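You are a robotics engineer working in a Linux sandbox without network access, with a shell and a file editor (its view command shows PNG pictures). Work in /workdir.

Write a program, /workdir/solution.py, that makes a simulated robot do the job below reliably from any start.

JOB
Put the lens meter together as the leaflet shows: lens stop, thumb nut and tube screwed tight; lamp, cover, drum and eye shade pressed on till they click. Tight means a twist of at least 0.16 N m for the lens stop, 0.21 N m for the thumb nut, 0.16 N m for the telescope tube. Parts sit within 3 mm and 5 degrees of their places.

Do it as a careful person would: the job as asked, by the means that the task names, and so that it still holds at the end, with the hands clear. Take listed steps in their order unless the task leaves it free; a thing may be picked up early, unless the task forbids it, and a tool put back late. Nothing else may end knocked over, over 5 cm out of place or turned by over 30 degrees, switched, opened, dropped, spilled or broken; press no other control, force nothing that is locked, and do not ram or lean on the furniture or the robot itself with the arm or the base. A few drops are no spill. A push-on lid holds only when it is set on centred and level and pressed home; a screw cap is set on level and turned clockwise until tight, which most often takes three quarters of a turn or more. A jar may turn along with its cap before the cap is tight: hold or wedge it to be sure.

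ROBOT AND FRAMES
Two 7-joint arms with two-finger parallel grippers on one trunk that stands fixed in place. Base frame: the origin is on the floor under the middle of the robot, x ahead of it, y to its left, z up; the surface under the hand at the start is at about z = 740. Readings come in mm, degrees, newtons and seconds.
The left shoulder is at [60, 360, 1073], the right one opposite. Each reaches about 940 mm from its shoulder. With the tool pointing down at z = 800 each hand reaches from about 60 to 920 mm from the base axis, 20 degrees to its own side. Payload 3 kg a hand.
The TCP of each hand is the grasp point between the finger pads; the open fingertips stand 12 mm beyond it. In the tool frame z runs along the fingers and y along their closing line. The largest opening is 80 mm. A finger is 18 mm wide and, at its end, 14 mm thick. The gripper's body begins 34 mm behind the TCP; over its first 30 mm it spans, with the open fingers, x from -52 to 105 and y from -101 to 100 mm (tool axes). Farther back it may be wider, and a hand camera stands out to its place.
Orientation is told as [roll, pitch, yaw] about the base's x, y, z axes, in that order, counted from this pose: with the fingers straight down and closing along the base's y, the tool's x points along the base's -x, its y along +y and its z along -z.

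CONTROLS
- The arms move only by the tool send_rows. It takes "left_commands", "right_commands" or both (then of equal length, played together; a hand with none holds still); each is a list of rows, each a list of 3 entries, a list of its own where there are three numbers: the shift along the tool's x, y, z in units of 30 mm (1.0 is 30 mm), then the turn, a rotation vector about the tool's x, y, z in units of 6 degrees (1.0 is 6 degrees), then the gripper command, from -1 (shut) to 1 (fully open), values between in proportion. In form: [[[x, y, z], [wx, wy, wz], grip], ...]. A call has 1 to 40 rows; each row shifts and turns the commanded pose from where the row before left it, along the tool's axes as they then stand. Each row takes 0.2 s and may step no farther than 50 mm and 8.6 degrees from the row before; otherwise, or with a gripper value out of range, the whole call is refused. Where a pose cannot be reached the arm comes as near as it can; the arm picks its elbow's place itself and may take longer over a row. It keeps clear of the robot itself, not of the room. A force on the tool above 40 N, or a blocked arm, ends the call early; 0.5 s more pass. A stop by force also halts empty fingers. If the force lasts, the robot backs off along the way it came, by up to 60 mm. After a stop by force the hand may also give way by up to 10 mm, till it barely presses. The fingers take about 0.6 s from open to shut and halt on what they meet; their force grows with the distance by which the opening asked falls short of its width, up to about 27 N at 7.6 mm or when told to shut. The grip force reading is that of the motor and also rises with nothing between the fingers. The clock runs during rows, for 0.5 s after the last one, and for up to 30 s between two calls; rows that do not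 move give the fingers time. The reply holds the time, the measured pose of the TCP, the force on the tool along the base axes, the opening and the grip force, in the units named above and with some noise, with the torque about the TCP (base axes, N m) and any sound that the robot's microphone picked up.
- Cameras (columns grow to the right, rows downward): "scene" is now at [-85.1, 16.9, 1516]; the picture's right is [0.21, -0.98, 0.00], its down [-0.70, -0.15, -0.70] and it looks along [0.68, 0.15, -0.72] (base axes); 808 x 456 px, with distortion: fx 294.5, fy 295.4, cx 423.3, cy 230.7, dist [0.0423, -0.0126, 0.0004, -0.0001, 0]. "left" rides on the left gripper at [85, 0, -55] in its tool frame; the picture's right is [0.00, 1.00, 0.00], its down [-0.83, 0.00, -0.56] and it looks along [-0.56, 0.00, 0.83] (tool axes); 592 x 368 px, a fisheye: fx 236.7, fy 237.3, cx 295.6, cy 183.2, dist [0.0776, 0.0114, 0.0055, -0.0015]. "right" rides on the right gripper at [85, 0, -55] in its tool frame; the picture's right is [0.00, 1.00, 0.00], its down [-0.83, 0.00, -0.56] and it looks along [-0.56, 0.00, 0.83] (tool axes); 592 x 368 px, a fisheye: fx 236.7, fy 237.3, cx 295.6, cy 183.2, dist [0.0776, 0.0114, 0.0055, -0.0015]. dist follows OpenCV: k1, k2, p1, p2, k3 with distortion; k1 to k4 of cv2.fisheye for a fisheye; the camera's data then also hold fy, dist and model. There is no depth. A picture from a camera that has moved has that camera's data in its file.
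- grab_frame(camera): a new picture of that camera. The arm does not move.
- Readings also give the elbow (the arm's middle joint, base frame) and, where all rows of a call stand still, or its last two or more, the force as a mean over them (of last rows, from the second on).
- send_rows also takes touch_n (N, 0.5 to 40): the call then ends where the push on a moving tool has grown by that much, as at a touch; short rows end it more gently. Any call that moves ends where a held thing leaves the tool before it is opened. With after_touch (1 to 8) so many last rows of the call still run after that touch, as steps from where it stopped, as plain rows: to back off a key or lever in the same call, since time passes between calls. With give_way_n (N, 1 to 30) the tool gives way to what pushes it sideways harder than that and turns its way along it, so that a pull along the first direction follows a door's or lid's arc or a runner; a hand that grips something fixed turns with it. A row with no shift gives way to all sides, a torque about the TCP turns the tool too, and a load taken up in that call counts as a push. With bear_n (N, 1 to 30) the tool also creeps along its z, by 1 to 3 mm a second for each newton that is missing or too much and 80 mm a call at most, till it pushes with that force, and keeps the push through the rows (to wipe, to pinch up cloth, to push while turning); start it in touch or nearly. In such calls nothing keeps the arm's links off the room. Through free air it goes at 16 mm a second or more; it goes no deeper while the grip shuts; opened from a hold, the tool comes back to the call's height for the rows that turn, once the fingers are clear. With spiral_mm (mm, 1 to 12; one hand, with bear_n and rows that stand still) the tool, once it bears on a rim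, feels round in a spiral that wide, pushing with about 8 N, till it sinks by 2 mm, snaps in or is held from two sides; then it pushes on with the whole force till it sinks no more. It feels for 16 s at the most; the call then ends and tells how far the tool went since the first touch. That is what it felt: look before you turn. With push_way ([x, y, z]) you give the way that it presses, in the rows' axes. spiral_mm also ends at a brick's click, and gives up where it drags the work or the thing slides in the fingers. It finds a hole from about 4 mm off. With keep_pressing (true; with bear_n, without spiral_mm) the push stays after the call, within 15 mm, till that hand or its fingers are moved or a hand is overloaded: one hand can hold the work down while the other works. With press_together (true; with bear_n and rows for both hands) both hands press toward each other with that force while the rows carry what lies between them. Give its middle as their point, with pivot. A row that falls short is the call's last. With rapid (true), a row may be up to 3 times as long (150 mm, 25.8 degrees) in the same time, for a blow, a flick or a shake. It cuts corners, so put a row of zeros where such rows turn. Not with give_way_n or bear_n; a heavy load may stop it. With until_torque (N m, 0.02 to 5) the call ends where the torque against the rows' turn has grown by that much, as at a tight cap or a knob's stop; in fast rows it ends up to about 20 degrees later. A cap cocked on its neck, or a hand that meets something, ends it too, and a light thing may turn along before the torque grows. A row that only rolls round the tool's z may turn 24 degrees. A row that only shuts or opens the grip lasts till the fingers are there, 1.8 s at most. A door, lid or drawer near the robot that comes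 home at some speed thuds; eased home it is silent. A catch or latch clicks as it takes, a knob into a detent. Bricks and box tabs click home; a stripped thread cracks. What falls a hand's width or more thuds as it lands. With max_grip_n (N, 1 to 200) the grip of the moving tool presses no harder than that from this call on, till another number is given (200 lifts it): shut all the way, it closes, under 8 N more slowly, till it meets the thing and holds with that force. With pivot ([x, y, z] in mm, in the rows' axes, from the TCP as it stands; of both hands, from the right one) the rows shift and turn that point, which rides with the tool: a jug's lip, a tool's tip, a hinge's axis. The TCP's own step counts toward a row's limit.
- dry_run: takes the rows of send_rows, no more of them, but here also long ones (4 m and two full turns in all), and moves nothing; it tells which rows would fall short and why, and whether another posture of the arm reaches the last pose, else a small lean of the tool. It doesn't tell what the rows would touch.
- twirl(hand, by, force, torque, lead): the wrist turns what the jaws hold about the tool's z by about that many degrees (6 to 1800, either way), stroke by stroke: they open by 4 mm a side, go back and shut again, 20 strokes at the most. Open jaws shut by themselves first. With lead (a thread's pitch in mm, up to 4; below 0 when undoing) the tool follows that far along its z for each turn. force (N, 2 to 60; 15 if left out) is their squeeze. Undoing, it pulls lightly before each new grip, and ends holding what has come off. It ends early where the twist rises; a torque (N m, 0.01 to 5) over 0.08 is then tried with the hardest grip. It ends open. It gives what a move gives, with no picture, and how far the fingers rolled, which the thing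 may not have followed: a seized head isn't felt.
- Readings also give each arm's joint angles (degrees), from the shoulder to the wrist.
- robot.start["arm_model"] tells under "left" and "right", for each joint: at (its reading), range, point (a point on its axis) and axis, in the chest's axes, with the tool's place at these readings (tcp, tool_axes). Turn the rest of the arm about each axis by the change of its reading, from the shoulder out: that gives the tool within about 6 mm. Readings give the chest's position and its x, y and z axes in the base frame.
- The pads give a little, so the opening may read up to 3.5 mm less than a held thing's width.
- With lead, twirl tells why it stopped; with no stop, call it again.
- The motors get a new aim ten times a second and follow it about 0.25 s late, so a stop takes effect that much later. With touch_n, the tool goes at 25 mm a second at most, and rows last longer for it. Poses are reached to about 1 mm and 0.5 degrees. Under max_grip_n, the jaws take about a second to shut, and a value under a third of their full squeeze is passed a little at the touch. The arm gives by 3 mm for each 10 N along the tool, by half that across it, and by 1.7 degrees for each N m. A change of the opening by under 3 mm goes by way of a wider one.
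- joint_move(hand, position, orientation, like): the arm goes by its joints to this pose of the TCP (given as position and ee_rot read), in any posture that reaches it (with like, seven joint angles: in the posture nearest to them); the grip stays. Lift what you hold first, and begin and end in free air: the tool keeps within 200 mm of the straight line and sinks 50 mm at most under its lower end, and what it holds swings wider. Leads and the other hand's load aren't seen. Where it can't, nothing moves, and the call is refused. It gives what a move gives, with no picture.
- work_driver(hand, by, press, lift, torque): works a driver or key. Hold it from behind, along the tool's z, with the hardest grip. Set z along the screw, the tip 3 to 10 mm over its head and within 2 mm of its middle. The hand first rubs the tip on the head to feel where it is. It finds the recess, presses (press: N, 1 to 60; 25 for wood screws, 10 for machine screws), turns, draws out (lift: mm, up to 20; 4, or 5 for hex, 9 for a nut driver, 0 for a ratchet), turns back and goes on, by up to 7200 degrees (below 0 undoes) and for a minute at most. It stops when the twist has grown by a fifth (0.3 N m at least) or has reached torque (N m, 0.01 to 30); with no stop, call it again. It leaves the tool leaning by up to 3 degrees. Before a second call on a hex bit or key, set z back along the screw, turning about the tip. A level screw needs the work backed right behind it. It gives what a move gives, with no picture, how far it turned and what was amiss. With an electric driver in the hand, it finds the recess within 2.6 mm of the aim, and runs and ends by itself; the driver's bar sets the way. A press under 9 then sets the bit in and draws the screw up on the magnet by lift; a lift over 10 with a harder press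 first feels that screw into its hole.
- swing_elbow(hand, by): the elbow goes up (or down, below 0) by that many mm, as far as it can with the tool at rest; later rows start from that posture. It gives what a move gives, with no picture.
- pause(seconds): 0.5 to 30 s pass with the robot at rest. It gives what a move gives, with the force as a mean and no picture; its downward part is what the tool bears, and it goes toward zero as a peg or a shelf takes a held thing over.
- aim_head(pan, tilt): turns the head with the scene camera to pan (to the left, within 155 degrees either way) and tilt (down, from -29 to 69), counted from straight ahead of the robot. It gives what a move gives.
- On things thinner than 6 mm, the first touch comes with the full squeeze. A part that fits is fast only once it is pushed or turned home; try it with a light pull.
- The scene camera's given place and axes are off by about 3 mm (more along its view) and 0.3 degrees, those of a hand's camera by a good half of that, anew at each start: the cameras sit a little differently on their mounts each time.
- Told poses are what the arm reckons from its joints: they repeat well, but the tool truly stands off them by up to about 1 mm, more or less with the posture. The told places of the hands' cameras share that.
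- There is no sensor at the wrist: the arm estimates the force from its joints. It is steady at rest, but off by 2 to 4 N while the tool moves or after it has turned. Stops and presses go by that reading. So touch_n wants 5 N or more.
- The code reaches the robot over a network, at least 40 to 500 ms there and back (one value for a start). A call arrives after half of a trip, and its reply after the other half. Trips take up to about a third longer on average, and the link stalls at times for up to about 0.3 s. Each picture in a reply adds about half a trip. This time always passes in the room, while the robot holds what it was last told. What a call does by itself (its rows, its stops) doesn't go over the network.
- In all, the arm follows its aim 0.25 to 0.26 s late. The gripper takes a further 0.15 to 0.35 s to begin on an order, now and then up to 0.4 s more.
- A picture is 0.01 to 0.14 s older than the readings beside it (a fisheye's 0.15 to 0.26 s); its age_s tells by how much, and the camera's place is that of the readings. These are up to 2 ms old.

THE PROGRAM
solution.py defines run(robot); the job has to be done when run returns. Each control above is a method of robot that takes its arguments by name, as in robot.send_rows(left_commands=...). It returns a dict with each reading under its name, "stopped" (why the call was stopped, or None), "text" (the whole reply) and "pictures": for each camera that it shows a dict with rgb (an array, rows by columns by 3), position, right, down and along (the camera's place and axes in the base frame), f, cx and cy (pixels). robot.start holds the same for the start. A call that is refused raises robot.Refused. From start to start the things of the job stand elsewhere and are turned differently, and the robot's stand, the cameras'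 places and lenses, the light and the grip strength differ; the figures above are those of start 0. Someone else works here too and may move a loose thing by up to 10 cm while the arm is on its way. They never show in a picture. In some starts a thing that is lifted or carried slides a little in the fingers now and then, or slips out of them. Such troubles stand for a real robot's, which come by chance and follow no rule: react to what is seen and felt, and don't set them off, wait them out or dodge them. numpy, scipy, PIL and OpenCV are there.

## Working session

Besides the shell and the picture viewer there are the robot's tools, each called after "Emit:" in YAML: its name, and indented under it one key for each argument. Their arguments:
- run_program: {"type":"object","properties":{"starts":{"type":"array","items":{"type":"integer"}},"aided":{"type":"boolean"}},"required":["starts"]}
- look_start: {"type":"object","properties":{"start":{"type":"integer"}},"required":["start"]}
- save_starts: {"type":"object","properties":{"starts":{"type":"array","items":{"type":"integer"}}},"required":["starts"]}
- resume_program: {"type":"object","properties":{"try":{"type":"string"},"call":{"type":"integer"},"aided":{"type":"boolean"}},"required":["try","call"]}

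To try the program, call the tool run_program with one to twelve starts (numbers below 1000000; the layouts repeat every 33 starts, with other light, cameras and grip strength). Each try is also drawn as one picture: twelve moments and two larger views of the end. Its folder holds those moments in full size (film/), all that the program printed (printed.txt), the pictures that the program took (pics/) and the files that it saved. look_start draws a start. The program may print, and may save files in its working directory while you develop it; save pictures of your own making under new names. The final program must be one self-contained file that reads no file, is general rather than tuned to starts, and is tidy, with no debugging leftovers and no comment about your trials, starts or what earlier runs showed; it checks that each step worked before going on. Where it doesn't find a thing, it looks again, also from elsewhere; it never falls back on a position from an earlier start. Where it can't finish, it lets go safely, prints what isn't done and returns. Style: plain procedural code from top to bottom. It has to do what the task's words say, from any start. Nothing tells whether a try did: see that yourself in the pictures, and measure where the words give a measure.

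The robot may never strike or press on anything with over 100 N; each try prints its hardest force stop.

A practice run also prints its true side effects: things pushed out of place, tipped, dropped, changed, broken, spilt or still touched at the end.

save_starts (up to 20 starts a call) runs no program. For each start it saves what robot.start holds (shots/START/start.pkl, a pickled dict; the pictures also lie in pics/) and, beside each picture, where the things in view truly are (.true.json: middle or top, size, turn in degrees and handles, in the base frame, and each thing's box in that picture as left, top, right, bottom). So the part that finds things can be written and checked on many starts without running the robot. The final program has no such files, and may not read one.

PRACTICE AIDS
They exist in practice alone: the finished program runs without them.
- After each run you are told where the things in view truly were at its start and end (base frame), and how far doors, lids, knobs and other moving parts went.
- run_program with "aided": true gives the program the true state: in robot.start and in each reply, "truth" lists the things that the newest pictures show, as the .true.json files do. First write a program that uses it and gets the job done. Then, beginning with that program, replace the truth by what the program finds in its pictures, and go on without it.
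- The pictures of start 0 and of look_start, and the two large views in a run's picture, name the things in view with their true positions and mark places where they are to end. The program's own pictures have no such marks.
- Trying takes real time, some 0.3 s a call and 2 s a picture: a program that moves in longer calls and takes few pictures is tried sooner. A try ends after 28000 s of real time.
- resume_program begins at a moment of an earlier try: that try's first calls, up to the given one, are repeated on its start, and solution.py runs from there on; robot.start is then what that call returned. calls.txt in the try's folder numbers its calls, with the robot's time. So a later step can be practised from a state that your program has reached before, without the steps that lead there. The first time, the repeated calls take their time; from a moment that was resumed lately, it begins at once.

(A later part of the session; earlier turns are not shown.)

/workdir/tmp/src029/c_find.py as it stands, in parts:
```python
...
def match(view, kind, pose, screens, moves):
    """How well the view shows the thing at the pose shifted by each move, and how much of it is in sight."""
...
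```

View /workdir/tmp/a.png

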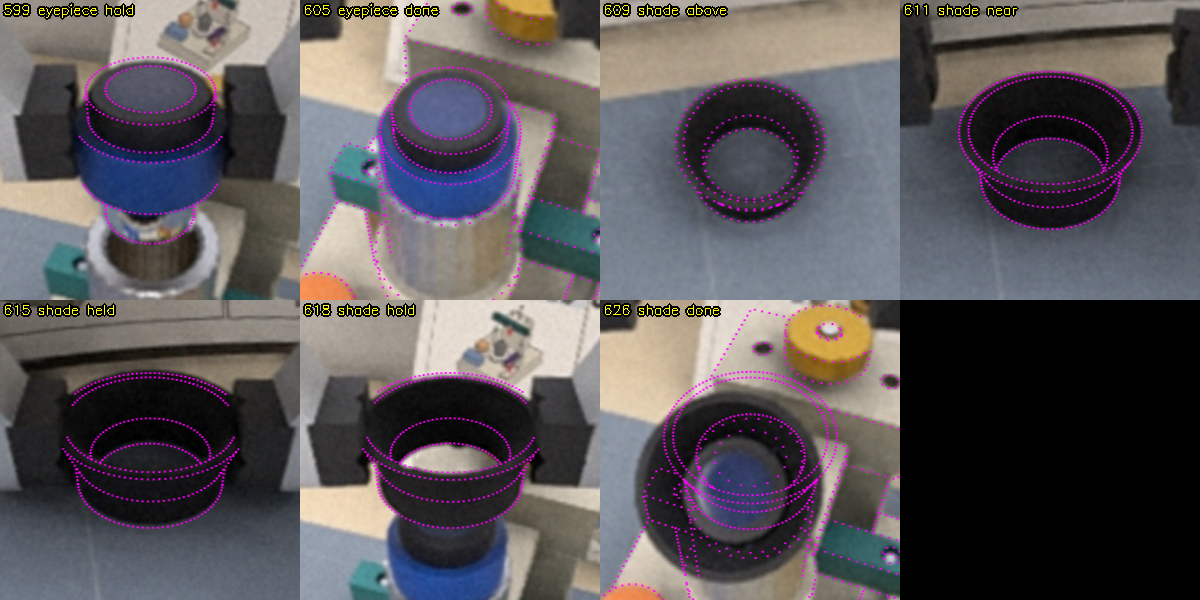

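```bash
cd /workdir && python - <<'E'
import glob,re,collections,numpy as np
S=collections.defaultdict(list)
for d in sorted(glob.glob('runs/02[3-9]_start*')):
    try: L=open(d+'/log.txt').read().split('\n')
    except: continue
    k=None; sh=[]
    for l in L:
        m=re.match(r'([a-z]+) #',l)
        if m: k=m.group(1)
        m=re.match(r'  seated (\S+) (\S+) (?:\S+ )?\[(.*)\]',l)
        if m: S[k].append((float(m.group(2)),[float(x) for x in m.group(3).split()][2],d[5:].replace('_start','_')))
        if k=='shade' and re.match(r'  (down|spiral|tamp|seated|press)',l): sh.append(re.sub(r'\s+',' ',l.split(']')[0]+']'))
    print(d[5:].replace('_start','_'),*sh)
for k,v in S.items():
    v.sort(); print(k,len(v),'med',np.median([x[0] for x in v]),v[:4],'dz',np.percentile([x[1] for x in v],[0,5,50,95,100]))
E
```

```text
023_33  down [-0.38 -0.31 0.28]  seated 0.79 0.79 0.92 [0.7 0. 1. ]  tamp [0.55 0.3 0.35]
023_34  down [-0.31 -0.3 -0.15]  seated 0.79 0.79 0.92 [0.7 0. 0. ]  tamp [ 0.03 -0.04 0.6 ]
023_38  down [ 0.13 0.44 -0.13]  seated 0.73 0.73 0.92 [0.7 0.7 1. ]  tamp [ 0.26 -0.14 0.72]
023_39  down [-0.3 0.1 0.85]  seated 0.75 0.75 0.92 [0.7 0. 1.5]  tamp [0.28 0.21 0.33]
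023_40  down [0.46 0.56 1.02]  seated 0.75 0.75 0.92 [ 0.7 0.7 -0.5]  tamp [0.29 0.04 0.3 ]
023_41  down [-0.59 0.08 0.31]  seated 0.77 0.77 0.92 [ 0.7 0.7 -0.5]  tamp [0.27 0.48 0.67]
023_42  down [-0.48 0.29 -0.56]  seated 0.78 0.78 0.92 [0. 0.7 1. ]  tamp [-0.35 -0.68 0.7 ]
023_43  down [-0.24 0.03 0.48]  seated 0.78 0.78 0.92 [ 0.7 0.7 -0.5]  tamp [-0.19 0.13 0.38]
023_46  down [ 0.76 0.07 -0.38]  seated 0.75 0.75 0.92 [0.7 0.7 2. ]  tamp [-0.03 0.31 -0.13]
023_48  down [ 0.13 -0.09 -0.35]  seated 0.73 0.73 0.92 [0.7 0.7 0.5]  tamp [-0.24 0.11 0.5 ]
023_49  down [ 0.31 -0.71 -0.69]  seated 0.74 0.74 0.92 [0.7 0. 1.5]  tamp [0.37 0.16 0.75]
023_51  down [ 0.65 -0.07 1. ]  seated 0.76 0.76 0.92 [0.7 0. 1. ]  tamp [0.36 0.01 0.95]
024_68  down [-0.06 -0.45 -0.54]  seated 0.76 0.76 0.92 [ 0.7 -0.7 0.5]  tamp [-0.45 -0.3 0.8 ]
024_69  down [0.18 0.15 1.55]  seated 0.74 0.74 0.92 [0.7 0.7 1.5]  tamp [ 0.45 -0.08 0.77]
024_70  down [ 0.52 -0.28 -0.08]  seated 0.74 0.74 0.91 [0.7 0. 1. ]  tamp [-0.41 0.27 0.56]
024_77  down [-0.27 0.28 0.08]  seated 0.77 0.77 0.92 [0.7 0.7 0.5]  tamp [-0.19 -0.03 0.26]
024_78  down [ 0. -0.09 -0.42]  seated 0.79 0.79 0.92 [ 0.7 0.7 -0.5]  tamp [ 0.22 0.49 -0.07]
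024_80  down [0.55 0.31 0.19]  seated 0.73 0.73 0.92 [0.7 0. 1.5]  tamp [ 0.03 -0.37 0.38]
024_83  down [-0.37 0.65 0.12]  seated 0.79 0.79 0.92 [0.7 0.7 0. ]  tamp [-0.09 0.19 1.02]
024_85  down [-0.23 -0.42 -0.26]  seated 0.78 0.78 0.92 [0.7 0. 0. ]  tamp [0.12 0.18 0.37]
024_87  down [ 0.31 -0. -0.41]  seated 0.71 0.71 0.92 [0.7 0.7 0.5]  tamp [0.02 0.01 0.51]
024_91  down [-0. -0.03 -0.31]  seated 0.76 0.76 0.92 [0.7 0. 1. ]  tamp [ 0.17 -0.18 0.51]
024_95  down [-0.07 -0.1 1.59]  seated 0.77 0.77 0.92 [0.7 0.7 0. ]  tamp [0.84 0.1 0.63]
024_96  down [0.28 0.85 0.02]  seated 0.76 0.76 0.92 [0.7 0.7 0. ]  tamp [0.2 0.16 0.19]
026_110  down [-0.54 0.28 0.3 ]  seated 0.75 0.75 [-0.7 0.7 2. ]  tamp [-0.19 0.13 0.27]
026_113  down [0.02 0.29 0.05]  seated 0.74 0.74 [0.7 0.7 1.5]  tamp [0.26 0.26 0.74]
026_117
026_119  down [0.22 0.31 0.32]  seated 0.77 0.77 [0.7 0.7 0.5]  tamp [0. 0.2 0.59]
026_120  down [ 0.61 -0.62 -0.22]  seated 0.73 0.73 [0.7 0. 2. ]  tamp [-0.05 -0.48 0.93]
026_121  down [0.77 0.08 1.54]  seated 0.75 0.75 [0.7 0. 1.5]  tamp [ 0.54 -0.03 0.23]
026_124  down [ 0.49 0.44 -0.32]  seated 0.79 0.79 [0.7 0.7 1. ]  tamp [-0.3 0.23 0.49]
026_126  down [ 0. -0.37 1.09]  seated 0.76 0.76 [0.7 0.7 0. ]  tamp [0.35 0.09 0.3 ]
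026_127  down [ 0.05 -0.52 -0.49]  seated 0.73 0.73 [ 0.7 -0.7 1.5]  tamp [0.3 0.59 0.7 ]
026_128  down [0.11 0.15 0.04]  seated 0.76 0.76 [0.7 0.7 1. ]  tamp [-0.43 -0.28 0.6 ]
026_129  down [0.73 0.35 0.78]  seated 0.78 0.78 [0.7 0.7 1. ]  tamp [-0.23 -0.04 0.49]
026_99  down [ 0.73 -0.37 1.09]  seated 0.8 0.8 [0.7 0. 0. ]  tamp [0.63 0.39 0.09]
027_117
028_117
029_138  down [ 0.35 0.18 -0.39]  seated 0.75 0.75 [0.7 0. 0.5]  tamp [ 0.23 -0.38 0.91]
029_143  down [-0.33 -0.22 -0.1 ]  seated 0.78 0.78 [-0.7 0.7 0. ]  tamp [ 0.08 -0.01 0.14]
029_146  down [-0.27 0.45 -0.21]  seated 0.74 0.74 [0.7 0.7 0.5]  tamp [0.35 0.11 0.56]
029_147  down [-0.34 -0.14 4.61]  spiral [2.46 0.16 1.01]  seated 0.35 0.35 [-0.7 -0.7 -3. ]
029_150  down [-0.71 -0.16 -0.37]  seated 0.77 0.77 [0.7 0.7 0.5]  tamp [-0.27 -0.11 0.02]
029_153  down [ 0.25 -0.17 0.35]  seated 0.71 0.71 [0.7 0.7 1. ]  tamp [ 0.08 0.36 -0.19]
029_154  down [ 0.56 0.3 -0.25]  seated 0.76 0.76 [0.7 0. 1.5]  tamp [-0.26 -0.03 0.55]
029_155  down [ 0.23 -0.05 0.07]  seated 0.75 0.75 [0.7 0. 1. ]  tamp [0.23 0.17 0.64]
029_157  down [0.41 0.36 0.42]  seated 0.74 0.74 [0.7 0. 1. ]  tamp [ 0.48 -0.03 0.62]
029_160  down [-0.27 -0.35 -0.36]  seated 0.76 0.76 [0.7 0.7 0.5]  tamp [ 0.23 -0.06 0.04]
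029_161  down [0.3 0.26 0.93]  seated 0.75 0.75 [0.7 0.7 0.5]  tamp [-0.34 0.72 0.64]
029_162  down [0.11 0.43 1.18]  seated 0.76 0.76 [0.7 0.7 1.5]  tamp [0.44 0.34 0.1 ]
lamp 48 med 0.7 [(0.65, 2.0, '026_119'), (0.66, -1.0, '023_51'), (0.66, -0.5, '029_162'), (0.66, 0.0, '023_33')] dz [-2.    -1.325  0.     1.5    2.   ]
battery 96 med 0.67 [(0.53, -0.5, '023_49'), (0.55, 0.0, '029_150'), (0.55, 2.0, '026_119'), (0.56, 0.0, '026_99')] dz [-2.5   -2.    -1.     0.625  2.   ]
wheel 48 med 0.565 [(0.42, -0.5, '026_120'), (0.48, -0.5, '026_99'), (0.49, -1.0, '024_83'), (0.49, -1.0, '029_150')] dz [-2.  -1.5 -1.   0.   0. ]
cover 48 med 0.91 [(0.84, -1.0, '026_121'), (0.85, -1.5, '029_154'), (0.88, -3.0, '023_40'), (0.89, -3.0, '029_155')] dz [-3.  -3.  -1.5 -0.5  0.5]
drum 48 med 0.83 [(0.79, -2.5, '029_154'), (0.79, -1.0, '029_162'), (0.79, 0.0, '023_42'), (0.79, 0.0, '026_113')] dz [-2.5   -2.    -0.5    0.325  0.5  ]
stop 48 med 0.74 [(0.71, -1.0, '026_110'), (0.72, -1.5, '026_120'), (0.72, -1.5, '029_154'), (0.72, -1.5, '029_160')] dz [-2.    -1.825 -1.    -0.5    1.   ]
table 48 med 0.82 [(0.75, -0.5, '023_43'), (0.76, -1.0, '024_83'), (0.76, -0.5, '024_69'), (0.77, -0.5, '023_33')] dz [-2.5 -1.5 -0.5  0.   1. ]
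pad 48 med 0.795 [(0.72, 0.0, '026_120'), (0.74, 0.0, '029_153'), (0.75, -0.5, '029_150'), (0.76, -1.5, '026_113')] dz [-3. -1.  0.  1.  2.]
arm 48 med 0.755 [(0.72, 0.0, '026_128'), (0.73, 0.5, '023_33'), (0.73, 0.5, '026_110'), (0.73, 1.0, '028_117')] dz [-2.5   -1.325  0.     1.325  1.5  ]
pin 141 med 0.56 [(0.5, -2.0, '029_154'), (0.5, -1.5, '024_91'), (0.51, -1.0, '026_110'), (0.51, -1.0, '026_128')] dz [-3.  -3.  -2.  -0.5  9. ]
bridge 47 med 0.69 [(0.47, 1.0, '024_68'), (0.52, -0.5, '029_147'), (0.53, 0.0, '024_70'), (0.53, 0.0, '026_124')] dz [-1.   -0.85  0.5   1.5   1.5 ]
nut 47 med 0.65 [(0.25, -3.0, '023_39'), (0.4, -2.0, '023_41'), (0.42, 0.5, '023_42'), (0.49, 0.0, '023_51')] dz [-3.   -2.   -1.    0.85  3.  ]
tube 47 med 0.72 [(0.69, 0.5, '023_33'), (0.69, 0.5, '023_51'), (0.69, 0.5, '024_80'), (0.69, 0.5, '024_96')] dz [-0.5  0.   1.   1.5  2.5]
eyepiece 47 med 0.75 [(0.71, 0.0, '024_96'), (0.72, -0.5, '023_46'), (0.72, -0.5, '023_48'), (0.73, -1.0, '024_85')] dz [-2.5 -2.  -1.   0.   0. ]
shade 47 med 0.76 [(0.35, -3.0, '029_147'), (0.71, 0.5, '024_87'), (0.71, 1.0, '029_153'), (0.73, 0.5, '023_48')] dz [-3.   -0.5   1.    1.85  2.  ]
```

```bash
cd /workdir && wc -l src/*.py && cat src/h_job.py
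```

```text
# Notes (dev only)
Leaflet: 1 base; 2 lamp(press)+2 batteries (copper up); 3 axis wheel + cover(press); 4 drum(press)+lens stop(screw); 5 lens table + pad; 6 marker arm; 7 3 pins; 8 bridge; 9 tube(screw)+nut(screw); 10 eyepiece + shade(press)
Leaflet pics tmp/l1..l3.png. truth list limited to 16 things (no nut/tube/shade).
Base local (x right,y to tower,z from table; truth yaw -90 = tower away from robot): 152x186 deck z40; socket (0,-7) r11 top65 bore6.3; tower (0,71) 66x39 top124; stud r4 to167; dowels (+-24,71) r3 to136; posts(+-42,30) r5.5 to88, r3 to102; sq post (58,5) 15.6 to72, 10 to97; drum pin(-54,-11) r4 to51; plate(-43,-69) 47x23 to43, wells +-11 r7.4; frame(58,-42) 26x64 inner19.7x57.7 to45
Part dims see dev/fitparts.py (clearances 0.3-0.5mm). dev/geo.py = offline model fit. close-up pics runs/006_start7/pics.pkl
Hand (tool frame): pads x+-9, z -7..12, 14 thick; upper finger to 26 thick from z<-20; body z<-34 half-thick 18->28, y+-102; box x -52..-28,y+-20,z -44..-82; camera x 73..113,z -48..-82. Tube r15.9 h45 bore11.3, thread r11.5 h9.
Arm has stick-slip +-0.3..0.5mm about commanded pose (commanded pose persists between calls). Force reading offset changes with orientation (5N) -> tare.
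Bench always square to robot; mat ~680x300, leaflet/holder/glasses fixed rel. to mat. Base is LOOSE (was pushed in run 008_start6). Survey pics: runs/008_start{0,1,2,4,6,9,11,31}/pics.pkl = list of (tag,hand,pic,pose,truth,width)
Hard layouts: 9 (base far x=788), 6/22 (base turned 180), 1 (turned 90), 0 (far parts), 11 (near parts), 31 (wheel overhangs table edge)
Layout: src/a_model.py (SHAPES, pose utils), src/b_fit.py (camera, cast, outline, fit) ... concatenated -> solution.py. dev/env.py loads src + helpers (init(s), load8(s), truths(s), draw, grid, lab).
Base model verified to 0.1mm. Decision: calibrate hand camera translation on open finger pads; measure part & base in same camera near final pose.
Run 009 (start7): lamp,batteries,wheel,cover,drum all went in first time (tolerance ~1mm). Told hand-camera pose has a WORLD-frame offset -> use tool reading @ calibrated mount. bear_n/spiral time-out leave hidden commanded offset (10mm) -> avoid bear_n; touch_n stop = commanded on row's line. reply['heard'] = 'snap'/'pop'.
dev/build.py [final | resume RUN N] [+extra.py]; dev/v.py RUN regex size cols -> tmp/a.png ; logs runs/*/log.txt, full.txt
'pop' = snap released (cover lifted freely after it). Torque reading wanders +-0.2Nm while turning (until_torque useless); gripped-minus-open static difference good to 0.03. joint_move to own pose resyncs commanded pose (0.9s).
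Stop: lead 2mm, rests at z58.5, home z53 after ~1050deg; 12N grip slips at ~0.27Nm. Table OK at first go. Fingertip press 6N gave 'snap' on cover.
Planner NONE cases (hand body vs base/leaflet): 5,6,11,12,18,20,22,25,29 arm; 8,14 pad; 10 cover; 11 drum; 21 battery/table; 24,25,29 pin; 29,30 table; 25 eyepiece (dev/t8.py S.. ; dev/t11.py S:kind draws). Ideas: shallow grips, skewed grips, roll, push, move base.
   187 src/a_model.py
   233 src/b_fit.py
   372 src/c_find.py
   184 src/d_room.py
   226 src/e_move.py
   297 src/f_plan.py
   232 src/g_survey.py
   436 src/h_job.py
  2167 total
# ---------------------------------------------------------------- picking up and laying down


def pick(part, move):
    """Find a part exactly, from above and from close by, and take hold of it."""
    hand, kind, width = move["hand"], part["kind"], move["width"]
    screens, above = standing(but=part), shift(z=100) @ move["from"] @ move["onset"]
    take_turn(hand)
    travel(hand, above, 80 if sunk(relief()[-1], [above], fingers(80))[0] < -10 else move["opening"])
    forget(part)
    views = [look(hand)]
    pose = refined(views, kind, move["from"], screens)[1]
    note("  above", round(presence(views[-1], kind, pose, screens), 2), (pose - move["from"])[:2, 3])  #dbg
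    show(views[-1], kind + " above", [(SHAPES[kind], pose)])  #dbg
    if presence(views[-1], kind, pose, screens) < 0.38:
        raise Setback(f"the {kind} is not where it was")
    NOW["opening"][hand] = move["opening"]
    clear = carry(pose, corners(kind))[:, 2].max() + 18 - (pose @ move["onset"])[2, 3]
    glide(hand, shift(z=clear) @ pose @ move["onset"])
    views.append(look(hand))
    slack = [3, 3, 0.05, 0, 0, 0 if even(kind, pose) else 5]
    old = pose  #dbg
    pose = fit(SHAPES[kind], pose, views, slack, (4, 3, 2, 1.5), screens=screens)[0]
    note("  near", round(presence(views[-1], kind, pose, screens), 2), (pose - old)[:2, 3])  #dbg
    show(views[-1], kind + " near", [(SHAPES[kind], pose)])  #dbg
    if presence(views[-1], kind, pose, screens) < 0.3:
        raise Setback(f"the {kind} is not where it was")
    glide(hand, shift(z=clear - 2) @ pose @ move["onset"])
    if push(hand, clear - 2, 9, 4) and tool(hand)[2, 3] > (pose @ move["onset"])[2, 3] + 2:
        NOW["failed"][hand].append(tool(hand))
        raise Setback(f"the hand met something on its way to the {kind}")
    set_fingers(hand, 0, max_grip_n=200)
    off, felt = inverse(tool(hand)) @ pose @ move["onset"], float(reading(hand, "gripper_width"))
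    note("  width", felt, "off", off[:3, 3], turn_of(off))  #dbg
    slanted = move["opening"] > width + 9
    if not -5.5 < felt - width < (7 if slanted else 2):
        NOW["failed"][hand].append(tool(hand))
        set_fingers(hand, max(felt, width) + 8)
        raise Setback(f"the fingers did not shut on the {kind} as meant")
    off = shift(off[0, 3], 0, off[2, 3]) @ turn(y=turn_of(off)[1])
    NOW["load"] = {"kind": kind, "width": felt, "held": off @ inverse(move["grip"])}
    if slanted:
        rise(hand, 12)
        view, helds = look(hand), off @ inverse(way(move["grip"], move["onset"], np.linspace(0, 1, 13)))
        scores = [evidence([view], kind, view["tool"] @ held, []) - 0.004 * i for i, held in enumerate(helds)]
        NOW["load"]["held"] = helds[np.argmax(scores)]
        note("  slant", np.array(scores))  #dbg
    show(look(hand), kind + " held", [(SHAPES[kind], tool(hand) @ NOW["load"]["held"])])  #dbg


def let_go(hand):
    NOW["load"] = None
    relax(hand)
    set_fingers(hand, reading(hand, "gripper_width") + 8)


def lay_down(hand, pose):
    """Lower the held part onto the bench at the pose, and leave it there."""
    kind = NOW["load"]["kind"]
    travel(hand, shift(z=14) @ pose @ inverse(NOW["load"]["held"]))
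    push(hand, 14.3, 6)
    let_go(hand)
    NOW["loose"].append({"kind": kind, "pose": pose})
    rise(hand, 50)


def set_aside(hand):
    """Lay the held part on a free spot of the mat, the same way up as it is held."""
    kind, held, maps = NOW["load"]["kind"], NOW["load"]["held"], relief()
    spots = free_spots(kind, maps, MAT_LINES, 3) + free_spots(kind, maps, [-136], 2)
    poses = spread_over(kind, nearest_rest(kind, tool(hand) @ held), spots).reshape(-1, 4, 4)
    costs = trouble(hand, maps, poses @ inverse(held), NOW["load"]["width"] + 8) + np.linspace(0, 5, len(poses))
    if not np.isfinite(costs).any():
        raise Setback(f"there is no room to lay the {kind} down")
    lay_down(hand, poses[costs.argmin()])


def shove(part, move):
    """Slide a part over the bench with a finger, and find it again."""
    hand, start, step = move["hand"], move["start"], move["step"]
    note("SHOVE", part["kind"], DEV["n"], hand, move["opening"], start[:3, 3], turn_of(start @ DOWN), step[:2, 3])  #dbg
    take_turn(hand)
    travel(hand, shift(z=60) @ start, move["opening"])
    if push(hand, 60, 9, 4) and tool(hand)[2, 3] > start[2, 3] + 2:
        NOW["failed"][hand].append(start)
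    else:
        start = shift(z=max(0, start[2, 3] - tool(hand)[2, 3])) @ NOW["aim"][hand]
        play(hand, list(way(start, step @ start, np.linspace(0, 1, 25))), touch_n=9)
        play(hand, eased(NOW["aim"][hand], shift(*-4 * unit(step[:3, 3])) @ NOW["aim"][hand]))
    rise(hand, 60)
    forget(part)
    search([(part["kind"], carry(step @ part["pose"], middle(part["kind"])))])


# ---------------------------------------------------------------- putting in place


def check_hold(view):
    """See how the part sits in the fingers, and allow for it if it has slid down."""
    load, at = NOW["load"], view["tool"]
    kind, expected = load["kind"], at @ load["held"]
    ray = unit(carry(load["held"], middle(kind)) - NOW["mount"][view["name"]][:3, 3])
    if at[2, :3] @ ray > -0.87:
        slides = np.arange(0, 10.1, 0.5)
        scores = np.array([evidence([view], kind, shift(z=-slide) @ expected, []) for slide in slides])
        if scores.max() > scores[:2].max() + 0.1:
            expected = shift(z=-slides[scores.argmax()]) @ expected
            note("  SLID", slides[scores.argmax()], scores[0].round(2), scores.max().round(2))  #dbg
    frame = at @ turn(y=np.degrees(np.arctan2(ray[0], ray[2])))
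    slack = [2, 0.3, 0.05, 0, 0 if kind in ROUND else 0.5, 0]
    pose = fit(SHAPES[kind], expected, [view], slack, (5, 3, 2, 1.5, 1.5), frame)[0]
    change = inverse(at) @ pose @ inverse(load["held"])  #dbg
    note("  in hand", round(presence(view, kind, pose, []), 2), change[:3, 3], turn_of(change)[1].round(1), view["width"])  #dbg
    show(view, kind + " hold", [(SHAPES[kind], pose)])  #dbg
    if np.any(np.greater(apart(pose, expected), (2.5, 3))) or presence(view, kind, pose, []) < 0.27:
        raise Setback(f"the {kind} sits askew in the fingers")
    load["held"] = inverse(at) @ pose


def sight_base(view, screens, point):
    """Correct the base's pose by a close view, most exactly at a point of it."""
    frame, start = NOW["base"] @ shift(*point), NOW["base"]
    for reach in (0, 12, 30):
        if reach:
            start = refined([view], "base", NOW["base"], screens, reach)[1]
        start = shift(z=TABLE_Z - start[2, 3]) @ start
        pose, share = fit(solids_of("base"), start, [view], [3, 3, 1, 0.1, 0.1, 2], (6, 4, 3, 2, 1.5), frame, screens)
        change = inverse(frame) @ pose @ inverse(NOW["base"]) @ frame  #dbg
        note("  base", round(share, 2), change[:3, 3], turn_of(change))  #dbg
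        show(view, "base", [*screens, (solids_of("base"), pose)])  #dbg
        if share > 0.5 - reach / 400:
            NOW["base"] = shift(*carry(pose, point)) @ turn(z=yaw_of(pose)) @ shift(*np.negative(point))
            return
    raise Setback("the base is not where it was")


def clicked():
    return NOW["heard"].rfind("snap") > NOW["heard"].rfind("pop")


def insert(hand, kind, goal):
    """Push the held part down till the tool is at the goal, feeling for the way; tell whether it got there."""
    NOW["heard"] = ""
    snaps = kind in PRESSED and kind not in LET_GO
    beyond = 7 if snaps or kind in THREADS else 0 if kind in LET_GO else 3
    push(hand, tool(hand)[2, 3] - goal[2, 3] + beyond, 7)
    note("  down", (tool(hand) - goal)[:3, 3], reading(hand, "wrist_force"), NOW["heard"])  #dbg
    if tool(hand)[2, 3] > goal[2, 3] + (0 if kind == "tube" else 5 if snaps else 2.4) and not clicked():
        play(hand, [NOW["aim"][hand]] * 5, bear_n=8, spiral_mm=3, push_way=(-goal[2, :3]).tolist())
        relax(hand)
        note("  spiral", (tool(hand) - goal)[:3, 3])  #dbg
    if snaps and not clicked() and tool(hand)[2, 3] < goal[2, 3] + 5:
        push(hand, 10, 16, 1.2)
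        note("  press", (tool(hand) - goal)[:3, 3])  #dbg
    return clicked() or tool(hand)[2, 3] < goal[2, 3] + 2.7


def put(move, seat, entry):
    """Carry the held part over its seat, set it in and let go."""
    hand, load = move["hand"], NOW["load"]
    kind, seated = load["kind"], inverse(NOW["base"]) @ move["to"]
    clear = entry - seated[2, 3]
    travel(hand, shift(z=clear + 12) @ move["to"] @ inverse(load["held"]))
    for twitch in (0, 1, -1):
        view = look(hand)
        check_hold(view)
        sight_base(view, [(SHAPES[kind], view["tool"] @ load["held"])], (*seat[:2], entry))
        goal = NOW["base"] @ seated @ turn(z=0.6 * twitch) @ inverse(load["held"])
        glide(hand, shift(z=clear + 2.5) @ goal)
        if insert(hand, kind, goal):
            NOW["placed"] = shift(z=-LET_GO.get(kind, 0)) @ seated
            let_go(hand)
            rise(hand, 40)
            return
        rise(hand, goal[2, 3] + clear + 12 - tool(hand)[2, 3])
        glide(hand, shift(z=clear + 12) @ goal)
    NOW["failed"][hand].append(goal)
    raise Setback(f"the {kind} did not go home")


def tamp(kind, seated, force):
    """Press on a part that sits on the meter with the fingertips; give how far it then stands over its seat."""
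    leans = np.repeat(np.arange(-48, 49, 8), 4)
    tips = np.array([shift(z=corners(kind)[:, 2].max()) @ turn(z=90 * i) @ turn(y=lean) @ DOWN
                     @ shift(9 * np.sign(lean), 0, -12) for i, lean in enumerate(leans)])
    poses, opening = like_poses(kind, NOW["base"] @ seated), STRADDLE.get(kind, 2)
    costs = holds(relief(), poses[None], tips, np.full(len(tips), opening))[:, :, 0] + abs(leans[:, None]) / 13
    costs[int(NOW["hand"] == "left")] += 2
    if costs.min() == np.inf:
        raise Setback(f"there is no room to press on the {kind}")
    side, tip, pose = np.unravel_index(costs.argmin(), costs.shape)
    hand, goal = HANDS[side], poses[pose] @ tips[tip]
    take_turn(hand)
    travel(hand, shift(z=40) @ goal, opening)
    push(hand, 44 + 0.3 * force, force)
    relax(hand)
    gap = tool(hand)[2, 3] - goal[2, 3]
    note("  tamp", (tool(hand) - goal)[:3, 3])  #dbg
    rise(hand, 35)
    return gap


# ---------------------------------------------------------------- screwing tight


def stroke_room(kind, seat):
    """The hand that best turns a part on its seat: its pose there in mid stroke, half the stroke, its opening."""
    pose = NOW["base"] @ shift(*seat)
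    choices = grips(kind, pose, pose, seats=True)
    costs = holds(relief(), like_poses(kind, pose)[None], choices["grip"], choices["width"] + 8)[:, :, 0]
    counts = np.arange(2, 18)
    costs = np.array([np.max([np.roll(costs, -i, 2) for i in range(count + 1)], 0) + 30 / count for count in counts])
    costs += 2 * choices["cost"][:, None]
    costs[:, int(NOW["hand"] == "left")] += 2
    if costs.min() == np.inf:
        raise Setback(f"there is no room to turn the {kind}")
    count, hand, grip, first = np.unravel_index(costs.argmin(), costs.shape)
    half = 5 * counts[count]
    note("  strokes", HANDS[hand], half, "lean", np.degrees(np.arcsin(choices["grip"][grip][2, 0])).round(), "cost", costs.min().round(1))  #dbg
    return HANDS[hand], turn(z=10 * first + half) @ choices["grip"][grip], half, choices["width"][grip] + 8


def swing(hand, grip, axis, yaw, height, step=20):
    """Turn the tool about a vertical axis, in steps, to a yaw and a height counted from a grip."""
    start = wrapped(yaw_of(NOW["aim"][hand]) - yaw_of(grip)), NOW["aim"][hand][2, 3] - grip[2, 3]
    stages = np.linspace(start, (yaw, height), int(abs(yaw - start[0]) / step) + 2)[1:]
    poses = [shift(z=z) @ spun(grip, axis, angle) for angle, z in stages]
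    play(hand, poses + poses[-1:], rapid=True)


def twist(hand, count):
    """The torque about the vertical, as a mean of so many readings."""
    torques = [reading(hand, "wrist_torque")[2]]
    for _ in range(count - 1):
        call("pause", seconds=0.5)
        torques.append(reading(hand, "wrist_torque")[2])
    return np.mean(torques)


def tighten(hand, grip, axis, half, height, opening, need):
    """Turn on in small steps with the hardest grip.

    Give the twist that the part surely stands up to, and whether it stood still while its corners
    forced the fingers apart, which takes a twist in proportion to their squeeze.
    """
    yaws = np.arange(min(half, 24), -min(half, 24) - 1, -3)
    swing(hand, grip, axis, yaws[0], height)
    slack = twist(hand, 3)
    set_fingers(hand, 0, max_grip_n=200)
    squeeze, widths = reading(hand, "grip_force"), []
    twists = []  #dbg
    for yaw in yaws[1:]:
        swing(hand, grip, axis, yaw, height)
        widths.append(reading(hand, "gripper_width"))
        twists.append(twist(hand, 1) - slack)  #dbg
        stands = widths[-1] > min(widths) + 0.55
        if stands or twist(hand, 1) - slack > 2.8 * need:
            break
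    wound_up = twist(hand, 4)
    set_fingers(hand, opening)
    felt = wound_up - twist(hand, 4)
    note("  tighten", round(felt, 2), len(twists), round(max(twists), 2), round(widths[-1] - min(widths), 1))  #dbg
    note("     ", np.array(twists), np.array(widths), quiet=True)  #dbg
    return max(felt - TWIST_NOISE, stands * TWIST_PER_NEWTON * squeeze), stands


def screw(kind, seat):
    """Run a part down its thread with a light grip, and tighten it; tell whether it is tight.

    Brisk strokes twist harder than slow ones. So a part that stands still before it is surely
    tight gets brisk strokes with a firm grip, and has to stand still after them too.
    """
    hand, hold, half, opening = stroke_room(kind, seat)
    need, turns, light, firm = THREADS[kind]
    height, left, stood = LET_GO[kind], 360 * turns + 30, False
    take_turn(hand)
    travel(hand, NOW["base"] @ shift(*seat) @ shift(z=45) @ hold, opening)
    for _ in range(8):
        sight_base(look(hand), [(SHAPES[kind], NOW["base"] @ shift(*seat) @ shift(z=height))], seat)
        grip, axis = NOW["base"] @ shift(*seat) @ hold, carry(NOW["base"], seat)
        glide(hand, shift(z=40) @ grip)
        glide(hand, shift(z=height) @ grip)
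        count = int(np.ceil(left / 2 / half))
        for stroke in [left / count] * count:
            swing(hand, grip, axis, stroke / 2, height)
            set_fingers(hand, 0, max_grip_n=firm if stood else light)
            height = max(0, height - LET_GO[kind] / turns * stroke / 360)
            swing(hand, grip, axis, -stroke / 2, height - 0.6, 24 if stood else 15)
            set_fingers(hand, opening, max_grip_n=200)
        sure, stands = tighten(hand, grip, axis, half, height, opening, need)
        rise(hand, 45)
        if sure > need or (stood and stands):
            return True
        left, stood = 600 if stands else 240, stood or stands
    return False


# ---------------------------------------------------------------- the job


def on_seat(kind, pose):
    """Whether the hand that has just let go of a part sees it at this pose on the meter."""
    view, screens = look(NOW["hand"]), [(solids_of("base"), NOW["base"])]
    moves = spread(0.7, 3, np.arange(-3, 12.1, 0.5))
    scores = match(view, kind, NOW["base"] @ pose, screens, moves)[0]
    note("  seated", round(scores.max(), 2), round(scores[moves[:, 2] < 3].max(), 2), moves[scores.argmax()])  #dbg
    show(view, kind + " done", [*screens, (SHAPES[kind], NOW["base"] @ pose)])  #dbg
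    return scores[moves[:, 2] < 3].max() > max(0.3, scores.max() - 0.04)


def make_sure(kind, seated):
    """See, or else feel, that a part is home; one that is not is to be looked for and taken up again."""
    if on_seat(kind, seated) and (clicked() or kind not in PRESSED):
        return
    for force in (14, 22, 30) if kind in PRESSED else (9, 9):
        gap = tamp(kind, seated, force)
        if clicked() if kind in PRESSED else abs(gap) < 3:
            return
        if gap < -3:
            break
    if kind in THREADS and gap > 0:
        NOW["undone"].append(f"the {kind} stands {gap:.0f} mm over its seat")
        return
    NOW["placed"] = None
    NOW["traces"].insert(0, (kind, carry(NOW["base"] @ seated, (0, 0, corners(kind)[:, 2].max()))))
    raise Setback(f"the {kind} is not home")


def next_move(kind, seat):
    """The part of a kind that is easiest to bring to the seat, or else a neighbour in its way, and its move."""
    parts = [part for part in NOW["loose"] if part["kind"] == kind]
    if not parts:
        raise Setback(f"no {kind} is in sight")
    options = [option for option in [(part, plan(part, seat)) for part in parts] if option[1]]
    if options:
        return min(options, key=lambda option: cost_of(option[1]))
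    for other in sorted(NOW["loose"], key=lambda other: apart(other["pose"], parts[0]["pose"])[0]):
        if other["kind"] != kind and apart(other["pose"], parts[0]["pose"])[0] < 110:
            move = plan(other, next(step[1] for step in STEPS if step[0] == other["kind"]), due=False)
            if move:
                return other, move
    move = plan_shove(parts[0])
    if move:
        return parts[0], move
    for part in parts:
        forget(part)
    raise Setback(f"no hand can take the {kind} to its place")


def bring(kind, seat, entry):
    """Get a part of the kind onto its seat."""
    for part in [part for part in NOW["loose"] if part["kind"] == kind and kind not in PRESSED]:
        off = inverse(NOW["base"] @ shift(*seat)) @ like_poses(kind, part["pose"])
        if any(np.all(np.less(apart(pose, np.eye(4)), (2.5, 6))) for pose in off):
            forget(part)
            NOW["placed"] = shift(*seat)
            return
    for _ in range(5):
        part, move = next_move(kind, seat)
        if "step" in move:
            shove(part, move)
            continue
        note_route(part["kind"], move)  #dbg
        pick(part, move)
        if move["seats"]:
            put(move, seat, entry)
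            return
        lay_down(move["hand"], move["to"])
    raise Setback(f"no grip was found that takes the {kind} to its place")


def fit_part(kind, seat, entry):
    if NOW["placed"] is None:
        bring(kind, seat, entry)
    tight = kind not in THREADS or screw(kind, seat)
    make_sure(kind, NOW["placed"])
    if not tight:
        NOW["undone"].append(f"the {kind} is not felt to be tight")
    NOW["fitted"].append((kind, seat))
    NOW.update(placed=None, traces=[], failed={hand: [] for hand in HANDS})


def recover():
    """Lay down what the hand still holds, and get it clear."""
    hand = NOW["hand"]
    for _ in range(3):
        with contextlib.suppress(Setback):
            call("pause", seconds=1)
            width = float(reading(hand, "gripper_width"))
            if NOW["load"] and width > 2:
                NOW["load"]["width"] = width
                set_aside(hand)
                return
            if NOW["opening"][hand] == 0 and width > 2:
                let_go(hand)
            NOW["load"] = None
            rise(hand, 50)
            return
    NOW["load"] = None
    push(hand, tool(hand)[2, 3] - TABLE_Z - 14, 7, 4)
    let_go(hand)
    rise(hand, 50)


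def assemble():
    for kind, seat, entry in STEPS[len(NOW["fitted"]):]:
        checkpoint(kind)  #dbg
        for attempt in range(7):
            try:
                if attempt:
                    checkpoint("stock")  #dbg
                    take_stock(overview())
                fit_part(kind, seat, entry)
                break
            except Setback as setback:
                print(f"Setback: {setback}.")
                note("SETBACK", DEV["n"], setback)  #dbg
                recover()
        else:
            raise Setback(f"the {kind} could not be fitted")


def run(robot):
    try:
        if not resumed(robot):  #dbg
            survey(wake(robot))
        assemble()
    except Setback as setback:
        print(f"Stopped: {setback}.")
    for hand in HANDS if NOW["mat"] is not None else ():
        with contextlib.suppress(Setback):
            park(hand)
    missing = [f"the {kind} is not fitted" for kind, _, _ in STEPS[len(NOW["fitted"]):]]
    print("Not done: " + "; ".join(NOW["undone"] + missing) + "." if NOW["undone"] + missing else "All done.")
    note("RESULT", NOW["undone"], len(missing))  #dbg
    final_look()  #dbg
```

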